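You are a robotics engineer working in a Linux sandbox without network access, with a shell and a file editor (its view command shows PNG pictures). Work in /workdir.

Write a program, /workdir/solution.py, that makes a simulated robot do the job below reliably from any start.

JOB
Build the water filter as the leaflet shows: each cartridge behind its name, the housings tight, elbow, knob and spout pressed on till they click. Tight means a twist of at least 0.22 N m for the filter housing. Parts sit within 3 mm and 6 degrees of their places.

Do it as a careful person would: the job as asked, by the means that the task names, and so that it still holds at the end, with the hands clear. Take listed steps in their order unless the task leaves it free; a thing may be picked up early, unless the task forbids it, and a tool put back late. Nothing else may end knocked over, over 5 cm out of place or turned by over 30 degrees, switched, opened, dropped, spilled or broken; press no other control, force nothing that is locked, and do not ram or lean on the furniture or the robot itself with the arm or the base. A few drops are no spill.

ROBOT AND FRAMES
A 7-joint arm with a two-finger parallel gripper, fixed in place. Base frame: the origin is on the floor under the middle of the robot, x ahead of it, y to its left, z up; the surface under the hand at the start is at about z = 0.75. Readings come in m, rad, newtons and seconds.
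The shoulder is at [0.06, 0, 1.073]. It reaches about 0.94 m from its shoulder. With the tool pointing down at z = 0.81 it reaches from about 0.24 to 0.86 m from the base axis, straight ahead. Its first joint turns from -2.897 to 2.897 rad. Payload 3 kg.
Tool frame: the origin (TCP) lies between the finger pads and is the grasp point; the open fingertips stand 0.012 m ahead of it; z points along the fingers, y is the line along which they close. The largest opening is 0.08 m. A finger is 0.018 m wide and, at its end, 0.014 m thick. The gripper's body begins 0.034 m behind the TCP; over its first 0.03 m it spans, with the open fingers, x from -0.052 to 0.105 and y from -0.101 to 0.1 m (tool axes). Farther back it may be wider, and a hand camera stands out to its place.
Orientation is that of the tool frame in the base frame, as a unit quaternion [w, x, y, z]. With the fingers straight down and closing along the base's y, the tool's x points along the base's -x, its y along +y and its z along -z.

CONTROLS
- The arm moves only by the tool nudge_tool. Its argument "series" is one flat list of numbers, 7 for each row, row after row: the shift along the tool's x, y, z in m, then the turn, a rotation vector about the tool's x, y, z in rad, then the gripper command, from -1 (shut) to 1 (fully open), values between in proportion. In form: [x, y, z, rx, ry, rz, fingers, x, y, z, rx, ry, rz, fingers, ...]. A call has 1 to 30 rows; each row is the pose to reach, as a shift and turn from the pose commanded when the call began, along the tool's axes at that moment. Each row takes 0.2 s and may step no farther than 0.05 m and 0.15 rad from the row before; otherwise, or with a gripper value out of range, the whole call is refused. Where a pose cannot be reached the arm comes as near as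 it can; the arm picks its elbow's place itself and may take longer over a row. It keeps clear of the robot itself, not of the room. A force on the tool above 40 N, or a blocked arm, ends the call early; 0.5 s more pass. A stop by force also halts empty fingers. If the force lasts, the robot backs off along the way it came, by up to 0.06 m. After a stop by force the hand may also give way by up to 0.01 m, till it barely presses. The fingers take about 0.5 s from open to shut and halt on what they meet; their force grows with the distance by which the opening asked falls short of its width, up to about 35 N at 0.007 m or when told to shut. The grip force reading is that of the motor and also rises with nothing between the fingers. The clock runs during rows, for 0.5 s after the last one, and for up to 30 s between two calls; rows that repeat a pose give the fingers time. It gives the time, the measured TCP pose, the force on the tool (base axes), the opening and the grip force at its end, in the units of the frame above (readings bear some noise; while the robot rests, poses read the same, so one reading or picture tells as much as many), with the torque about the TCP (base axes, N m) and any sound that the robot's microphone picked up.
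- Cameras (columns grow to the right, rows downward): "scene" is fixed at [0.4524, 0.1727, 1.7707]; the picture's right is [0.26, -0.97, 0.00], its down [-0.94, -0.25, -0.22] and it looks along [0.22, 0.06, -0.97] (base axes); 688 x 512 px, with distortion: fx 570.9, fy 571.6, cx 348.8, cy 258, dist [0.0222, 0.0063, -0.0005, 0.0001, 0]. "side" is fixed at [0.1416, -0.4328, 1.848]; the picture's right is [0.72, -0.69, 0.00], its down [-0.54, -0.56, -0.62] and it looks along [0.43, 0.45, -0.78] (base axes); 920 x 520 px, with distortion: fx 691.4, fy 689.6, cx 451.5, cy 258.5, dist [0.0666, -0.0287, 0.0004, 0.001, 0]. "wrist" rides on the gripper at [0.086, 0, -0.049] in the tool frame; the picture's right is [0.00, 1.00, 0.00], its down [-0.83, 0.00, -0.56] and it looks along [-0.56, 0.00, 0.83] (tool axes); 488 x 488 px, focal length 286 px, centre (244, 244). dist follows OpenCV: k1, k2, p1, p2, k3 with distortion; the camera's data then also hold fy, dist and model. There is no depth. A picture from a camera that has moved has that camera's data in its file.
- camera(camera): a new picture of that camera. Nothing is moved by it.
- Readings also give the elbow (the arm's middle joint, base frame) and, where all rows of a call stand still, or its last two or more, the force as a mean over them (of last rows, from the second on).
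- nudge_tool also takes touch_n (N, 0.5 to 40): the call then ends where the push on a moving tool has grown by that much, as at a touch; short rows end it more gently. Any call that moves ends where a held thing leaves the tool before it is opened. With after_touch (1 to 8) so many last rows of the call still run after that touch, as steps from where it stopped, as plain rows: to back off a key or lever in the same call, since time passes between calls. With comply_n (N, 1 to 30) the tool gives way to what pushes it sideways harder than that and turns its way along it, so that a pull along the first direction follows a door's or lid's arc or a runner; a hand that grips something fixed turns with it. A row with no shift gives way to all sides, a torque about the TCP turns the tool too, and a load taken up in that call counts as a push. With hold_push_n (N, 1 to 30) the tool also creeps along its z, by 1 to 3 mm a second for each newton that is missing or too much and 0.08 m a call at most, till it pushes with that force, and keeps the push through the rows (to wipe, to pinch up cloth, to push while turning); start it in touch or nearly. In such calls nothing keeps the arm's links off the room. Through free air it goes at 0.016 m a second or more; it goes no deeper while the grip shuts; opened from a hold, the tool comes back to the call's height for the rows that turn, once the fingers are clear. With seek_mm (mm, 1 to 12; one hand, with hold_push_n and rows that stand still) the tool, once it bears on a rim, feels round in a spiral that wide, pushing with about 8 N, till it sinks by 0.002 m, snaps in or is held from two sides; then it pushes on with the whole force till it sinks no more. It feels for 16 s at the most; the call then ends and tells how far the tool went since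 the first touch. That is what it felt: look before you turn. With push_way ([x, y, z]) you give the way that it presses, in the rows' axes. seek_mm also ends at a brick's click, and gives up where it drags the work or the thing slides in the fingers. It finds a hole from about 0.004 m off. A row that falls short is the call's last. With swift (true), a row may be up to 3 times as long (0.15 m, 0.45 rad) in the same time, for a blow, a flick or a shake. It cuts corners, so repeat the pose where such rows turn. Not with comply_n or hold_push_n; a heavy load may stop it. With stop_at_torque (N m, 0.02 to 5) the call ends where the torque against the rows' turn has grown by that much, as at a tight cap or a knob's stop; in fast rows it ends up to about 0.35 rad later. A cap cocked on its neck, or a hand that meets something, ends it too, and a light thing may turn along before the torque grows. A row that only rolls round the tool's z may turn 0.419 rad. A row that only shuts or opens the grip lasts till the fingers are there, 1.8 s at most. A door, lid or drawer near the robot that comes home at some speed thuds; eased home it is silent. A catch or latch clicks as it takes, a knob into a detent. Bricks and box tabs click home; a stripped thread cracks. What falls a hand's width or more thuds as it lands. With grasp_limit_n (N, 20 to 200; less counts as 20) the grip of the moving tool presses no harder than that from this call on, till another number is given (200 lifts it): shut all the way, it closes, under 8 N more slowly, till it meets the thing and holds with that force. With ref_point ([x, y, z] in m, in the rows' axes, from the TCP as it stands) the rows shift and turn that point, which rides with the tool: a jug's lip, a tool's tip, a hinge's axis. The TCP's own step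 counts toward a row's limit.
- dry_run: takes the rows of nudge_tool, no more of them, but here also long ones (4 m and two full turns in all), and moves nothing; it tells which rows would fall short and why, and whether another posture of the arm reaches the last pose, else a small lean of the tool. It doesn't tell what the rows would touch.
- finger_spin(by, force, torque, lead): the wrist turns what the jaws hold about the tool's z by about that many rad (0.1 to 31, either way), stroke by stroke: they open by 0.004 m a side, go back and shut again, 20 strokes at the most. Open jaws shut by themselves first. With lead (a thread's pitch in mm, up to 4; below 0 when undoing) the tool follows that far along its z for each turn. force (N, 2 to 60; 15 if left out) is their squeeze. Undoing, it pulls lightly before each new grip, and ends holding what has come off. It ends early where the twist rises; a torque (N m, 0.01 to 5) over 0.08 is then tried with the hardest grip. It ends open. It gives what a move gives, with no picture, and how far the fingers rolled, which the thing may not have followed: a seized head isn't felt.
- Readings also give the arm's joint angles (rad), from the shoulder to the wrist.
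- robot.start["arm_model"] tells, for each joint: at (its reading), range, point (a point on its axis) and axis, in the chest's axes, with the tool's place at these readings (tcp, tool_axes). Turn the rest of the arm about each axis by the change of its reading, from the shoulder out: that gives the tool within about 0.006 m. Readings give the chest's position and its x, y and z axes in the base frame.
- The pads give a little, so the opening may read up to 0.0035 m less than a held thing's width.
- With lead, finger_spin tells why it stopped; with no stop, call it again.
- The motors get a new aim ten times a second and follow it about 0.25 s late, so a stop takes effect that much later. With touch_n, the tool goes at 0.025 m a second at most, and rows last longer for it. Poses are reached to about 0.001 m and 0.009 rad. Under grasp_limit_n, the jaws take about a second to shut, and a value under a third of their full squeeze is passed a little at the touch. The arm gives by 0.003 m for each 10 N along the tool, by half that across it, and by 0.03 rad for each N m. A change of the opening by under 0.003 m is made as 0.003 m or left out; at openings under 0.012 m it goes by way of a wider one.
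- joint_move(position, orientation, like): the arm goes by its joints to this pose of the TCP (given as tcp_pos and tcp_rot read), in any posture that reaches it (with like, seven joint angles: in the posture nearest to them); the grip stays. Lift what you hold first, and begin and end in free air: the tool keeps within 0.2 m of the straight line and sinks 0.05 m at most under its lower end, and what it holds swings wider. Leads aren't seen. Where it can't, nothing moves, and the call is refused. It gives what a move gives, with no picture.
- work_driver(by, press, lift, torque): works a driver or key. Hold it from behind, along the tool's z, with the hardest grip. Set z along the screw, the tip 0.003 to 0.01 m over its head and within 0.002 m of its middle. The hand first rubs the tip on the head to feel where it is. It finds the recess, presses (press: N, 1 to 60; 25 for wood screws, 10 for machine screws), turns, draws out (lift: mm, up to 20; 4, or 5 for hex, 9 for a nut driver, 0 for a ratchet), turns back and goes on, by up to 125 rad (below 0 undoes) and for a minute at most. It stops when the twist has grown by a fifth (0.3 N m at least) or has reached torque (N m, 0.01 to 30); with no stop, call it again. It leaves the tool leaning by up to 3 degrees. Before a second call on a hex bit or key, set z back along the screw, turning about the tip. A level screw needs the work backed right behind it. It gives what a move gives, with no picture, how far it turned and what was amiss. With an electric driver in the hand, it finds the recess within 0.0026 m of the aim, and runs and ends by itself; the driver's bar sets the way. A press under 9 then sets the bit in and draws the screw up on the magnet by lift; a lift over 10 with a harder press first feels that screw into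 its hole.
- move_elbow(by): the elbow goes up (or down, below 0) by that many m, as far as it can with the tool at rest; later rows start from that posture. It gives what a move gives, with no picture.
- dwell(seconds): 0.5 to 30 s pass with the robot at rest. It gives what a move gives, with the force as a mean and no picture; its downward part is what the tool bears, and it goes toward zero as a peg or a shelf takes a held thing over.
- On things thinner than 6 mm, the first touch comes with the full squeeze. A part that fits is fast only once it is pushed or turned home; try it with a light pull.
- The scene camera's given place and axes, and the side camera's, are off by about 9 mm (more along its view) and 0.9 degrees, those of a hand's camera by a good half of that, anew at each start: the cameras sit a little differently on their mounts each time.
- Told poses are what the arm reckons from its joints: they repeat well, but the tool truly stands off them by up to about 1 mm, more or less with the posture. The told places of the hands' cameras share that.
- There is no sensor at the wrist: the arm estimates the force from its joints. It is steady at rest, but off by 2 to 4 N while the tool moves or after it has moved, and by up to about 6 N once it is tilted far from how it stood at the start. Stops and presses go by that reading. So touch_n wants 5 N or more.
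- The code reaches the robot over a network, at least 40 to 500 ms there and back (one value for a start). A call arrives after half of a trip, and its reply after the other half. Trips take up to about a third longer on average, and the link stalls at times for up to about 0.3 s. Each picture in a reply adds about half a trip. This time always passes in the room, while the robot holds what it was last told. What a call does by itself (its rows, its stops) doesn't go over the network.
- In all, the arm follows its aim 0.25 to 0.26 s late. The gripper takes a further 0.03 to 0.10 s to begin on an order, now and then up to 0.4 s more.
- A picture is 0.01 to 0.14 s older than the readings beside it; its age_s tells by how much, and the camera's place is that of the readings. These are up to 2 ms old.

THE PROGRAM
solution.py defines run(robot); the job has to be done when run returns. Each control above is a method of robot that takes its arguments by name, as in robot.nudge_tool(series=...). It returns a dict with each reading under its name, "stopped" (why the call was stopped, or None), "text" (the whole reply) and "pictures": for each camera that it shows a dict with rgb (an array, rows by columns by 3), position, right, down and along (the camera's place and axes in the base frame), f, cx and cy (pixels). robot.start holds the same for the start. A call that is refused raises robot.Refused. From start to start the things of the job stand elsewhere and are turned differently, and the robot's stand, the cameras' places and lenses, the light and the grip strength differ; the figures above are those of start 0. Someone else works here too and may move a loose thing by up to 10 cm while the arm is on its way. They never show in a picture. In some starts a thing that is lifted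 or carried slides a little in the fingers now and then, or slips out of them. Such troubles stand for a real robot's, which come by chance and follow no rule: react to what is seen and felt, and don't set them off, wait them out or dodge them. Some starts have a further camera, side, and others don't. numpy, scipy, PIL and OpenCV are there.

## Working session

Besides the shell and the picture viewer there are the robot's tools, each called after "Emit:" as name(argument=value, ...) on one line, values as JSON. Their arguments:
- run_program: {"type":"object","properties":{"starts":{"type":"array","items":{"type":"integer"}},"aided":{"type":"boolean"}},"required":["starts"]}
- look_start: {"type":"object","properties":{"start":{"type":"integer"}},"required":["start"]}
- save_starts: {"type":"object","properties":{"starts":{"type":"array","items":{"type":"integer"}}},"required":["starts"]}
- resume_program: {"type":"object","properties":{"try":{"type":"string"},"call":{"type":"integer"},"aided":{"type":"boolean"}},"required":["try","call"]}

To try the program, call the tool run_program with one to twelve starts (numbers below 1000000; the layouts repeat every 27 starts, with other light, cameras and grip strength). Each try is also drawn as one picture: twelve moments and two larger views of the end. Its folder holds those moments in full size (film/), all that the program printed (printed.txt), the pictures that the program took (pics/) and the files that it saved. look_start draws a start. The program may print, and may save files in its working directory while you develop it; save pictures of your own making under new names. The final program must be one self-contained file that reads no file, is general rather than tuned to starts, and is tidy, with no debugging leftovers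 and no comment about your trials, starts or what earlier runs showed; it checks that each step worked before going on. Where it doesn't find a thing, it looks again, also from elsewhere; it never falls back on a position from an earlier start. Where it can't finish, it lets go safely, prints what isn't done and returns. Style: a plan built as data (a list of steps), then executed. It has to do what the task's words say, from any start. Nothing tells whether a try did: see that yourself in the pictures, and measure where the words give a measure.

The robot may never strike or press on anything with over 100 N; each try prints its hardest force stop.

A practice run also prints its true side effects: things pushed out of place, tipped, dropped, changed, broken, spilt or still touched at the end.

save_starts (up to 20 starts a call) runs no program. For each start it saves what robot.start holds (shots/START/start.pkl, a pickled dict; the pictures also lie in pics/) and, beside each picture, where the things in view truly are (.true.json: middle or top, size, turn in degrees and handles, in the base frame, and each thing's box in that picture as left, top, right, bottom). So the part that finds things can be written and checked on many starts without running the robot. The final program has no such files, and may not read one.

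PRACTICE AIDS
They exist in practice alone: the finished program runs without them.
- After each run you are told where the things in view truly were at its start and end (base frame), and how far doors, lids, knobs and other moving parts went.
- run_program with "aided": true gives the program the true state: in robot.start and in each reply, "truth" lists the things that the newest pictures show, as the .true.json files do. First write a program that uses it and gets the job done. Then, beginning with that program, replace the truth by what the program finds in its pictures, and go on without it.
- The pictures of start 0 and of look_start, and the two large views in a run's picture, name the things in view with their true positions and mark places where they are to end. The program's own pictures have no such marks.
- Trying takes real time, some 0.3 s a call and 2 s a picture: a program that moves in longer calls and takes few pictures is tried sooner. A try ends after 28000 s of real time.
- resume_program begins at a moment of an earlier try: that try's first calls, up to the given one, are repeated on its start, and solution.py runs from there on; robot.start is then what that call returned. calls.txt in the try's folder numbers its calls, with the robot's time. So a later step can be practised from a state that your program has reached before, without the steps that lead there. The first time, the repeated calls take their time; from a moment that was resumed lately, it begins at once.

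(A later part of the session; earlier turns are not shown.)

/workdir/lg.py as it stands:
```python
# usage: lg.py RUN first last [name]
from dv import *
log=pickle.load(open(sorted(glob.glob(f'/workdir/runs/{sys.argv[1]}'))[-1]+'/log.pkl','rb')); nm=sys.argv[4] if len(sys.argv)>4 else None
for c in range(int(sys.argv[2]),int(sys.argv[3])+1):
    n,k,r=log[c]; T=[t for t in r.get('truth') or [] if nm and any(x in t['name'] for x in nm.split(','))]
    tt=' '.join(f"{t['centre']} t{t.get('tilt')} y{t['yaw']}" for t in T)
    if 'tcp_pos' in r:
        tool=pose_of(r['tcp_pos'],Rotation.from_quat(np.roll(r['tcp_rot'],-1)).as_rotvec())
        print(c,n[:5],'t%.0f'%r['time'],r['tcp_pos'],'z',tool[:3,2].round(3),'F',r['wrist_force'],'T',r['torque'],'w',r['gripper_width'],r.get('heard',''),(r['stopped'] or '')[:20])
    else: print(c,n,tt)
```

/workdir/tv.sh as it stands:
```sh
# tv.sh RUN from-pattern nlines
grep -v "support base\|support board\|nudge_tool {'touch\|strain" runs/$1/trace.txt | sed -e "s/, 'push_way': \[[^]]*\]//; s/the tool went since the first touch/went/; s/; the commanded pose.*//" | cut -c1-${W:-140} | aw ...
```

```bash
cd /workdir; W=150 sh tv.sh 019_start76 "STEP sediment" 45;  W=150 sh tv.sh 019_start76 "STEP spout" 60; grep -h "inspect" runs/019*/trace.txt | awk '{print $3,$4,$5,$6,$7,$8,$9}' | grep -v "^seal" | sort | awk '{printf "%s; ", $0} END {print ""}' | cut -c1-3500
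```

```text
[179] STEP sediment cartridge t=451 cpu 102 rss 363
[182]   stayed sediment cartridge True 0.66 err[-1.2, -0.7, 2.5] z0.758 t0
[182]   grasp sediment cartridge w40 lean 20.2
[187]   support sediment cartridge 0.50 err[1.1, -0.4, 0.8] z0.758 t0
[192]   grasped w=40.4 bias [-0.4, 0.1, -3.2] [1.1, -1.0, -0.0] 0.45
[194]   hold sup 0.38 err[0.3, -0.6, 0.5] z0.783 t1
[194]   bring to base lean 19.7
[195]     nudge_tool {} z=0.8892 F [0.6, 0.5, -0.5] w 0.0 stopped in row 13: the held thing left the tool
[195] !! sediment cartridge: the part slipped from the fingers
[197]   FIND sediment cartridge
[203]   spot sediment cartridge True 2 err[0.4, -0.9, 1.1] z0.751 t90
[206]   stayed sediment cartridge True 0.69 err[-0.8, -1.2, 2.5] z0.751 t90
[206] !! sediment cartridge: no grip leads to its place
[210]   stayed sediment cartridge True 0.71 err[-1.0, -1.3, 3.5] z0.751 t90
[212]   stayed mineral cartridge True 0.78 err[0.3, -1.2, 1.5] z0.758 t0
[212]   grasp mineral cartridge w40 lean 0.3
[216]   support mineral cartridge 0.52 err[0.8, 0.1, 0.7] z0.758 t0
[220]   grasped w=40.8 bias [-1.6, 1.4, 1.1] [0.9, -0.7, -0.0] 0.53
[222]   hold sup 0.41 err[-0.6, 0.5, 0.4] z0.783 t0
[222]   bring to table lean 0.0
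[225]   hold sup 0.44 err[0.5, 0.4, 0.5] z0.771 t1
[228]   hold sup 0.51 err[-0.0, 0.9, 0.5] z0.755 t1
[232]   feel left 4.4
[237]   stayed sediment cartridge True 0.70 err[-0.7, -0.3, 3.4] z0.751 t90
[237]   grasp sediment cartridge w40 lean 0.2
[242]   support sediment cartridge 0.52 err[0.1, 0.5, 0.8] z0.751 t90
[247]   grasped w=39.8 bias [1.0, -0.5, 0.1] [-0.4, 0.8, 0.0] 0.51
[249]   hold sup 0.44 err[0.5, -0.6, 0.2] z0.776 t90
[249]   bring to table lean 0.0
[253]   hold sup 0.33 err[0.9, -0.6, -1.4] z0.767 t90
[256]   hold sup 0.38 err[0.4, -0.6, -0.7] z0.748 t90
[259]   feel left 2.9
[264]   stayed sediment cartridge True 0.54 err[0.6, -1.2, 0.5] z0.741 t90
[264]   grasp sediment cartridge w40 lean 40.2
[268]   support sediment cartridge 0.49 err[0.7, -1.2, 0.6] z0.741 t90
[273]   grasped w=39.4 bias [1.6, -0.4, -1.7] [-0.1, 1.4, 0.0] 0.73
[275]   hold [-0.0, -0.0, -0.0] [0.1, -1.0, -0.0] sup 0.42 err[1.1, -0.8, 1.0] z0.766 t90
[275]   bring to base lean 49.1
[279]   hold sup 0.64 err[0.7, -1.0, -0.3] z0.813 t1
[282]   hold sup 0.53 err[0.6, -0.5, 0.6] z0.813 t1
[286]   feel left 4.2
[289]     move_elbow {'by': 0.15} z=0.8910 F [-0.4, 0.3, -2.1] w 0.0642 out of reach, approached as far as the arm can: row 1
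[292]     move_elbow {'by': 0.15} z=1.0369 F [-0.8, 0.3, -0.4] w 0.0642 out of reach, approached as far as the arm can: row 1
[294]   inspect sediment cartridge [0.6, -0.8] 1.0 sup [0.55] err[0.4, -0.7, 0.0] z0.792 t0
[294] STEP carbon cartridge t=683 cpu 125 rss 363
[557] STEP spout t=1494 cpu 162 rss 363
[563]   stayed spout True 0.56 err[0.2, -2.0, 0.1] z0.75 t94 y-117.0
[563]   grasp spout w10 lean 27.9
[566]   support spout 0.48 err[0.0, -1.7, 0.0] z0.75 t94 y-117.0
[570]   grasped w=8.8 bias [-1.2, -0.0, 0.6] [0.5, 0.8, -0.1] 0.47
[572]   hold sup 0.37 err[0.3, -1.5, -0.0] z0.774 t94 y-96.0
[572]   bring to board lean 64.9
[576]   hold sup 0.40 err[0.6, 0.5, -0.7] z0.795 t1 y56.0
[579]   hold [-0.8, 0.2, -0.4] [1.5, 0.1, 0.6] sup 0.32 err[0.3, -0.9, 0.1] z0.779 t1 y56.0
[583]   feel left 5.7
[586]     move_elbow {'by': 0.15} z=0.8824 F [0.1, 0.7, -0.1] w 0.0238 out of reach, approached as far as the arm can: row 1
[593]   stayed spout True 0.51 err[-0.7, -1.2, 0.1] z0.757 t3 y58.0
[593]   grasp spout w10 lean 1.9
[597]   support spout 0.65 err[-1.0, -1.1, 0.5] z0.757 t3 y58.0
[602]   grasped w=9.4 bias [1.0, -1.4, -1.9] [-0.5, -0.2, -0.8] 0.67
[604]   hold sup 0.65 err[-0.3, -0.4, 0.9] z0.782 t3 y58.0
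[604]   bring to base lean 0.2
[605]     nudge_tool {} z=0.9603 F [1.2, 0.5, 0.7] w 0.0 stopped in row 12: the held thing left the tool
[605] !! spout: the part slipped from the fingers
[607]   FIND spout
[614]   spot spout True 2 err[-0.2, -0.6, 0.3] z0.748 t94 y-180.0
[621]   stayed spout True 0.60 err[-0.6, -0.4, 0.1] z0.748 t94 y-180.0
[621]   grasp spout w26 lean 3.4
[623]     move_elbow {'by': 0.15} z=0.9680 F [2.3, -1.2, 2.0] w 0.042 out of reach, approached as far as the arm can: row 1
[627]   support spout 0.59 err[-0.5, -0.3, 0.1] z0.748 t94 y-180.0
[632]   grasped w=24.6 bias [-0.5, 0.6, -1.1] [-0.0, 0.8, 0.6] 0.65
[634]   hold sup 0.58 err[-1.3, 0.0, 1.4] z0.772 t94 y179.0
[634]   bring to table lean 3.6
[638]   hold [0.0, 0.2, -0.8] [-0.2, 3.1, 0.2] sup 0.21 err[-1.6, 0.4, -1.7] z0.754 t97 y-135.0
[638] !! spout: it has slid in the fingers
[640]   hold [0.0, 0.2, -0.0] [-0.9, 0.4, -0.2] sup 0.37 err[-2.1, 0.9, -2.5] z0.778 t97 y-134.0
[640]   bring to table lean 1.2
[644]   hold [-0.0, 0.2, -0.1] [-0.3, 0.5, -0.0] sup 0.53 err[1.3, -2.0, -3.1] z0.761 t93 y7.0
[647]   hold [0.0, -0.1, 0.5] [-0.2, -0.3, 0.1] sup 0.48 err[0.6, -1.8, -3.6] z0.745 t93 y11.0
[651]   feel left 4.5
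[654]     move_elbow {'by': 0.15} z=0.8069 F [1.3, -0.6, 0.1] w 0.0416 out of reach, approached as far as the arm can: row 1
[658]     move_elbow {'by': 0.15} z=0.9776 F [0.6, -0.7, 0.8] w 0.0416 out of reach, approached as far as the arm can: row 1
[662]   stayed spout True 0.51 err[0.6, -1.4, 0.1] z0.742 t94 y-58.0
[662]   grasp spout w10 lean 33.1
[664]     move_elbow {'by': 0.15} z=0.9681 F [0.2, -0.7, 2.5] w 0.0236 out of reach, approached as far as the arm can: row 1
[667]   support spout 0.49 err[0.9, -0.9, 0.1] z0.742 t94 y-58.0
[671]   grasped w=8.8 bias [-0.8, -0.6, -0.7] [-0.2, 0.6, -1.2] 0.58
[673]   hold [-0.0, 0.1, -0.0] [0.1, -1.1, -0.1] sup 0.27 err[1.5, -1.1, -1.5] z0.766 t94 y-39.0
[673]   bring to board lean 59.0
[678]   hold [-0.2, 1.0, -0.2] [2.7, 1.1, 1.0] sup 0.38 err[0.0, -0.6, -0.0] z0.796 t2 y-3.0
[680]   hold sup 0.51 err[-0.4, -0.5, -0.1] z0.778 t0 y0.0
[684]   feel left 5.2
[693]   stayed spout True 0.46 err[-0.1, -1.0, -0.7] z0.756 t5 y0.0
[693]   grasp spout w10 lean 3.8
[698]   support spout 0.69 err[-0.2, -0.9, -0.5] z0.756 t5 y0.0
[702]   grasped w=9.4 bias [-2.1, -3.9, 2.1] [-0.9, 0.9, -0.4] 0.68
[704]   hold [0.0, 0.1, 0.7] [-0.2, 0.3, 0.3] sup 0.34 err[-1.4, -1.2, -1.2] z0.781 t5 y0.0
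[704]   bring to base lean 0.4
[707]   hold [-0.0, -0.0, -0.4] [-1.1, -1.7, -0.6] sup 0.49 err[-1.3, 0.3, -1.2] z0.819 t1 y12.0
[710]   hold sup 0.64 err[-1.2, -0.1, -1.3] z0.801 t2 y11.0
[714]   feel left 15.2
[715]     nudge_tool {'hold_push_n': 8, 'seek_mm': 3.0} z=0.9357 F [-0.8, 1.9, 7.8] w 0.0094 went: [0.0023, -0.0007, -0.0011]
[715]   pushed (8, 0.003) [2.7, -0.4, -1.3] F [-0.8  1.9  7.8] t=1872
[721]   feel left 1.6
[722]     nudge_tool {'hold_push_n': 16} z=0.9215 F [2.8, -3.9, 15.0] w 0.0096 heard: snap
carbon cartridge [0.3, -1.3] 0.6 sup [0.79]; carbon cartridge [0.5, -1.3] 0.9 sup [0.78]; carbon cartridge [0.9, -1.5] 0.6 sup [0.75]; carbon cartridge [0.9, -1.6] 0.2 sup [0.72]; carbon cartridge [1.0, -1.0] 0.3 sup [0.77]; carbon cartridge [1.1, -0.9] 0.4 sup [0.84]; carbon cartridge [1.3, -1.0] 0.1 sup [0.75]; carbon cartridge [1.3, -1.9] 0.4 sup [0.68]; carbon cartridge [1.5, -0.5] 1.1 sup [0.75]; elbow [0.2, -0.5] 1.1 sup [0.78] err[-0.3,; elbow [0.3, -0.7] 0.9 sup [0.83] err[-0.2,; elbow [0.4, -0.6] 2.2 sup [0.71] err[0.0,; elbow [0.5, -0.7] 0.2 sup [0.79] err[-0.1,; elbow [0.5, -1.0] 0.9 sup [0.8] err[0.3,; elbow [0.7, -1.0] 1.8 sup [0.75] err[0.1,; elbow [0.9, -0.8] 0.8 sup [0.68] err[0.8,; elbow [0.9, -0.9] 1.3 sup [0.68] err[-1.2,; elbow [1.0, -0.7] 1.5 sup [0.6] err[1.1,; housing [0.0, 0.6] 0.4 sup [0.7] err[0.1,; housing [0.1, -0.1] 0.3 sup [0.74] err[-0.4,; housing [0.2, -0.2] 0.3 sup [0.73] err[0.6,; housing [0.2, 0.0] 0.3 sup [0.62] err[0.8,; housing [0.2, 0.4] 0.1 sup [0.71] err[-0.1,; housing [0.3, -0.2] 0.2 sup [0.71] err[0.2,; housing [0.3, 0.2] 0.2 sup [0.67] err[0.7,; housing [0.3, 0.4] 0.5 sup [0.69] err[0.4,; housing [0.3, 0.7] 0.0 sup [0.7] err[0.3,; housing [0.4, -0.3] 0.1 sup [0.7] err[0.3,; housing [0.4, 0.0] 0.1 sup [0.7] err[-0.4,;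 housing [0.4, 0.5] 0.3 sup [0.64] err[-0.3,; housing [0.4, 1.4] 0.4 sup [0.74] err[0.4,; housing [0.5, 0.1] 0.1 sup [0.69] err[-0.0,; housing [0.5, 0.1] 0.3 sup [0.58] err[1.1,; housing [0.6, -0.1] 0.3 sup [0.73] err[0.6,; housing [0.6, -0.4] 0.4 sup [0.74] err[-0.4,; housing [0.6, 0.2] 0.0 sup [0.65] err[-0.7,; housing [0.6, 0.6] 0.2 sup [0.75] err[0.0,; housing [0.6, 0.8] 0.2 sup [0.71] err[0.4,; housing [0.6, 1.2] 0.7 sup [0.7] err[0.6,; housing [0.6, 1.3] 0.6 sup [0.66] err[-0.7,; housing [0.7, -0.1] 0.4 sup [0.6] err[-0.0,; housing [0.7, 0.3] 0.4 sup [0.76] err[0.4,; housing [0.7, 0.5] 0.4 sup [0.56] err[1.5,; housing [0.9, -0.5] 0.2 sup [0.59] err[1.3,; housing [1.2, 0.5] 0.7 sup [0.74] err[-0.7,; knob [0.0, -0.3] 1.1 sup [0.78] err[0.6,; knob [0.0, -0.8] 0.1 sup [0.71] err[-0.2,; knob [0.1, -0.4] 0.6 sup [0.81] err[-0.0,; knob [0.1, -0.7] 0.5 sup [0.71] err[0.5,; knob [0.2, -1.0] 0.9 sup [0.79] err[0.3,; knob [0.3, -0.3] 1.0 sup [0.83] err[0.4,; knob [0.3, -0.7] 1.2 sup [0.75] err[-0.7,; knob [0.3, -0.8] 0.3 sup [0.83] err[-0.5,; knob [0.6, -0.9] 1.1 sup [0.75] err[0.4,; mineral cartridge [0.6, -0.1] 0.5 sup [0.78]; mineral cartridge [0.6, 0.2] 0.4 sup [0.76]; mineral cartridge [0.7, -0.6] 0.0 sup [0.69]; mineral cartridge [0.8, -0.8] 1.4 sup [0.64]; mineral cartridge [1.0, -0.4] 0.3 sup [0.71]; mineral cartridge [1.1, 0.1] 0.4 sup [0.74]; mineral cartridge [1.7, -1.3] 0.8 sup [0.75]; mineral cartridge [1.8, -0.5] 0.9 sup [0.72]; mineral cartridge [1.8, -1.3] 0.4 sup [0.74]; sediment cartridge [0.3, 0.1] 0.9 sup [0.51]; sediment cartridge [0.5, -0.7] 0.8 sup [0.56]; sediment cartridge [0.6, -0.8] 1.0 sup [0.55]; sediment cartridge [0.6, -0.8] 1.1 sup [0.66]; sediment cartridge [0.7, -1.1] 0.9 sup [0.63]; sediment cartridge [0.8, -1.1] 0.2 sup [0.63]; sediment cartridge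 [1.3, -1.2] 0.5 sup [0.67]; sediment cartridge [2.0, -1.0] 0.7 sup [0.62]; sediment cartridge [2.1, -1.0] 0.6 sup [0.63]; spout [0.1, -1.0] 1.5 sup [0.74] err[0.1,; spout [0.1, -1.7] 0.3 sup [0.61] err[-0.2,; spout [0.2, -1.0] 0.3 sup [0.7] err[-0.4,; spout [0.3, -1.2] 0.3 sup [0.83] err[-0.3,; spout [0.4, -1.1] 0.8 sup [0.74] err[0.4,; spout [0.4, -1.6] 1.8 sup [0.6] err[0.8,; spout [0.5, -1.7] 0.5 sup [0.68
```

```bash
cd /workdir; export OMP_NUM_THREADS=1; cat sh.py; python sh.py 019_start58 1.5 2 514 524 527 584; python lg.py 019_start58 527 582 | cut -c1-200
```

```text
# usage: sh.py RUN scale cols calls...
from dv import *
V=load_run(sys.argv[1],[int(c) for c in sys.argv[4:]]); ims=[]
for c,v in V.items():
    B=[t.body for t in v.things if t.found and t.name!='board' and not (v.held and t.name==v.held.name and length(t.middle-v.held.middle)<.2 and t.pose[2,3]>.76 and t is min([u for u in v.things if u.name==t.name and u.found],key=lambda u:length(u.middle-v.held.middle)))]+([v.held.body] if v.held else [])
    ims.append(label(draw(v,[] if os.environ.get('RAW') else B,sc=float(sys.argv[2])),c))
save('m',mont(ims,int(sys.argv[3])))
527 camera 
528 nudge t1422 [0.6557, 0.029, 0.9405] z [-0.031 -0.03  -0.999] F [-0.6, 0.9, -0.2] T [-0.19, 0.06, -0.11] w 0.0095  
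529 nudge t1423 [0.6574, 0.0296, 0.9417] z [-0.04  -0.023 -0.999] F [-1.7, 0.9, -0.1] T [-0.26, -0.08, -0.06] w 0.0095  
530 nudge t1425 [0.658, 0.0294, 0.9364] z [-0.039 -0.025 -0.999] F [-1.5, 1.6, 1.4] T [-0.32, -0.06, -0.14] w 0.0095  stopped in row 4: th
531 nudge t1426 [0.6579, 0.0287, 0.9363] z [-0.039 -0.025 -0.999] F [-1.8, 1.1, 1.0] T [-0.16, -0.03, -0.11] w 0.0095  stopped in row 3: th
532 nudge t1443 [0.6607, 0.029, 0.9353] z [-0.039 -0.016 -0.999] F [-2.7, 3.9, 6.9] T [0.01, 0.05, 0.16] w 0.0095  
533 nudge t1444 [0.6602, 0.0283, 0.9353] z [-0.043 -0.022 -0.999] F [-1.1, 2.5, -0.6] T [-0.11, 0.1, 0.17] w 0.0095  
534 nudge t1445 [0.6543, 0.0319, 0.9408] z [-0.032 -0.028 -0.999] F [-0.6, 0.2, -2.2] T [0.05, -0.01, -0.1] w 0.0095  
535 nudge t1446 [0.655, 0.0331, 0.942] z [-0.038 -0.024 -0.999] F [-1.5, -0.8, -1.4] T [-0.01, -0.14, -0.07] w 0.0095  
536 nudge t1448 [0.655, 0.0331, 0.9354] z [-0.038 -0.024 -0.999] F [-1.1, 0.5, 1.6] T [0.08, 0.08, 0.02] w 0.0095  stopped in row 3: th
537 nudge t1449 [0.6552, 0.0331, 0.9354] z [-0.039 -0.025 -0.999] F [-1.4, 0.5, 4.3] T [0.08, 0.14, 0.01] w 0.0095  
538 nudge t1450 [0.6557, 0.0326, 0.9379] z [-0.038 -0.022 -0.999] F [-1.3, 0.7, -0.8] T [0.0, -0.01, -0.07] w 0.0095  
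539 nudge t1451 [0.6523, 0.029, 0.9412] z [-0.035 -0.036 -0.999] F [-1.0, 1.7, -0.8] T [0.01, 0.23, -0.09] w 0.0095  
540 nudge t1452 [0.6527, 0.0289, 0.9412] z [-0.038 -0.022 -0.999] F [-1.3, 1.9, -1.7] T [-0.12, 0.21, -0.05] w 0.0095  
541 nudge t1453 [0.6534, 0.0295, 0.9353] z [-0.04  -0.023 -0.999] F [-1.4, 1.5, 3.9] T [-0.36, 0.39, 0.07] w 0.0095  
542 nudge t1454 [0.653, 0.0296, 0.937] z [-0.039 -0.025 -0.999] F [-1.2, 2.4, -1.9] T [-0.26, 0.31, -0.05] w 0.0095  
543 nudge t1455 [0.6555, 0.0251, 0.9416] z [-0.038 -0.024 -0.999] F [0.0, 1.5, -3.3] T [-0.2, 0.31, -0.26] w 0.0095  
544 nudge t1456 [0.6543, 0.0254, 0.9404] z [-0.033 -0.029 -0.999] F [-1.1, 0.4, -3.0] T [0.01, 0.09, -0.16] w 0.0095  
545 nudge t1457 [0.6548, 0.0254, 0.9355] z [-0.032 -0.026 -0.999] F [-2.1, 1.0, 0.4] T [-0.05, -0.05, -0.25] w 0.0095  stopped in row 3: th
546 nudge t1458 [0.6547, 0.0263, 0.9353] z [-0.031 -0.035 -0.999] F [-0.8, 0.9, 4.7] T [0.0, 0.08, -0.15] w 0.0095  
547 nudge t1459 [0.654, 0.0258, 0.9361] z [-0.037 -0.035 -0.999] F [-0.6, 1.4, -0.7] T [-0.07, 0.18, -0.12] w 0.0095  
548 nudge t1460 [0.659, 0.0254, 0.9413] z [-0.04  -0.023 -0.999] F [-0.8, 1.4, -1.3] T [-0.13, 0.11, -0.26] w 0.0095  
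549 nudge t1462 [0.6591, 0.0253, 0.9354] z [-0.038 -0.022 -0.999] F [-1.4, 2.0, 1.3] T [-0.35, -0.05, -0.13] w 0.0095  stopped in row 3: th
550 nudge t1463 [0.6593, 0.0253, 0.9353] z [-0.04  -0.023 -0.999] F [-2.0, 2.2, 5.3] T [-0.37, 0.05, -0.14] w 0.0095  
551 nudge t1464 [0.6594, 0.0255, 0.9373] z [-0.038 -0.024 -0.999] F [-0.8, 0.7, -0.5] T [-0.22, -0.03, -0.15] w 0.0095  
552 nudge t1465 [0.6598, 0.0292, 0.9409] z [-0.042 -0.03  -0.999] F [-1.2, 0.6, -1.6] T [-0.07, 0.24, -0.11] w 0.0095  
553 nudge t1466 [0.6615, 0.029, 0.9416] z [-0.034 -0.029 -0.999] F [-2.1, 0.4, -1.9] T [-0.08, 0.02, -0.04] w 0.0095  
554 nudge t1468 [0.6614, 0.0289, 0.9353] z [-0.034 -0.027 -0.999] F [-1.3, 1.1, 0.3] T [-0.14, 0.18, 0.07] w 0.0095  stopped in row 3: th
555 nudge t1468 [0.6616, 0.029, 0.9353] z [-0.036 -0.028 -0.999] F [-1.7, 1.1, 4.0] T [-0.18, 0.25, 0.06] w 0.0095  
556 nudge t1469 [0.6615, 0.0291, 0.9371] z [-0.034 -0.027 -0.999] F [-0.9, 1.4, -1.9] T [-0.05, 0.15, 0.04] w 0.0095  
557 nudge t1470 [0.6592, 0.0327, 0.9412] z [-0.034 -0.027 -0.999] F [-1.5, 0.4, -2.1] T [0.27, -0.08, -0.19] w 0.0095  
558 nudge t1472 [0.6594, 0.0327, 0.935] z [-0.036 -0.028 -0.999] F [-1.8, 1.8, 1.4] T [-0.09, 0.15, -0.21] w 0.0095  stopped in row 3: th
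559 nudge t1473 [0.6594, 0.0328, 0.935] z [-0.036 -0.028 -0.999] F [-1.8, 1.7, 3.4] T [-0.1, 0.17, -0.21] w 0.0095  
560 nudge t1474 [0.6591, 0.0326, 0.937] z [-0.034 -0.027 -0.999] F [-1.4, 0.5, -0.7] T [0.03, 0.12, -0.28] w 0.0095  
561 nudge t1475 [0.6541, 0.0364, 0.9418] z [-0.034 -0.027 -0.999] F [0.7, 0.5, -2.1] T [-0.19, 0.26, -0.3] w 0.0095  
562 nudge t1476 [0.6551, 0.0357, 0.9404] z [-0.034 -0.027 -0.999] F [-0.5, 1.5, -1.1] T [-0.2, 0.26, -0.19] w 0.0095  
563 nudge t1477 [0.6548, 0.0357, 0.9353] z [-0.034 -0.027 -0.999] F [-0.9, 1.8, 0.3] T [-0.09, 0.24, -0.04] w 0.0095  stopped in row 3: th
564 nudge t1479 [0.6549, 0.0358, 0.9353] z [-0.036 -0.028 -0.999] F [-1.1, 1.3, 0.6] T [-0.07, 0.19, -0.05] w 0.0095  stopped in row 1: th
565 nudge t1480 [0.6549, 0.0358, 0.9391] z [-0.034 -0.027 -0.999] F [-0.7, 1.2, -2.6] T [0.03, 0.24, -0.06] w 0.0095  
566 nudge t1481 [0.6505, 0.0337, 0.9409] z [-0.047 -0.032 -0.998] F [-0.3, 2.3, -0.5] T [0.08, 0.12, -0.18] w 0.0095  
567 nudge t1482 [0.6508, 0.0338, 0.934] z [-0.048 -0.031 -0.998] F [-0.6, 1.2, 0.6] T [0.01, 0.16, -0.1] w 0.0095  
568 nudge t1484 [0.6505, 0.033, 0.9221] z [-0.044 -0.025 -0.999] F [-1.5, 1.6, 0.3] T [-0.16, 0.34, 0.1] w 0.0095  stopped in row 4: th
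569 nudge t1485 [0.6512, 0.0343, 0.922] z [-0.049 -0.033 -0.998] F [-1.8, 1.2, 0.1] T [-0.3, 0.12, -0.08] w 0.0095  stopped in row 1: th
570 nudge t1488 [0.6526, 0.034, 0.9219] z [-0.04  -0.029 -0.999] F [-3.0, 2.1, 15.9] T [-0.08, 0.28, -0.21] w 0.0095  
571 nudge t1489 [0.6524, 0.0342, 0.9219] z [-0.038 -0.029 -0.999] F [-2.3, 2.4, 10.2] T [-0.03, 0.18, -0.22] w 0.0095  
572 nudge t1490 [0.652, 0.0345, 0.9218] z [-0.038 -0.029 -0.999] F [-1.6, 2.3, 8.1] T [-0.02, 0.14, -0.17] w 0.0095  
573 nudge t1493 [0.6539, 0.0348, 0.9213] z [-0.034 -0.029 -0.999] F [-2.7, 1.7, 23.0] T [0.0, 0.33, -0.16] w 0.0095  
574 nudge t1494 [0.6535, 0.0349, 0.9213] z [-0.033 -0.024 -0.999] F [-2.0, 2.1, 17.6] T [0.05, 0.21, -0.16] w 0.0095  
575 nudge t1496 [0.6534, 0.0348, 0.9213] z [-0.033 -0.024 -0.999] F [-2.2, 2.0, 17.7] T [0.05, 0.25, -0.17] w 0.0095  
576 nudge t1497 [0.6531, 0.0345, 0.9215] z [-0.035 -0.025 -0.999] F [-1.7, 2.5, 14.1] T [0.06, 0.29, -0.08] w 0.0095  
577 nudge t1514 [0.6525, 0.0315, 0.9202] z [-0.04  -0.023 -0.999] F [-0.4, 3.2, 7.2] T [0.04, 0.34, -0.19] w 0.0095  
578 nudge t1517 [0.6548, 0.0317, 0.9141] z [-0.04  -0.023 -0.999] F [-2.7, 2.5, 22.5] T [0.14, 0.44, -0.07] w 0.0095  
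579 nudge t1518 [0.6539, 0.0318, 0.9141] z [-0.038 -0.022 -0.999] F [-2.2, 2.8, 18.2] T [0.1, 0.34, -0.06] w 0.0095  
580 nudge t1520 [0.6537, 0.0315, 0.9141] z [-0.04  -0.023 -0.999] F [-2.2, 2.9, 14.7] T [0.11, 0.32, -0.06] w 0.0095  
581 nudge t1522 [0.6531, 0.0313, 0.9143] z [-0.042 -0.024 -0.999] F [-0.5, 0.9, 0.3] T [-0.1, 0.21, -0.1] w 0.0285  
582 nudge t1524 [0.6538, 0.0326, 0.946] z [-0.047 -0.032 -0.998] F [-2.0, 1.6, -2.2] T [-0.15, 0.15, 0.08] w 0.0285  
```

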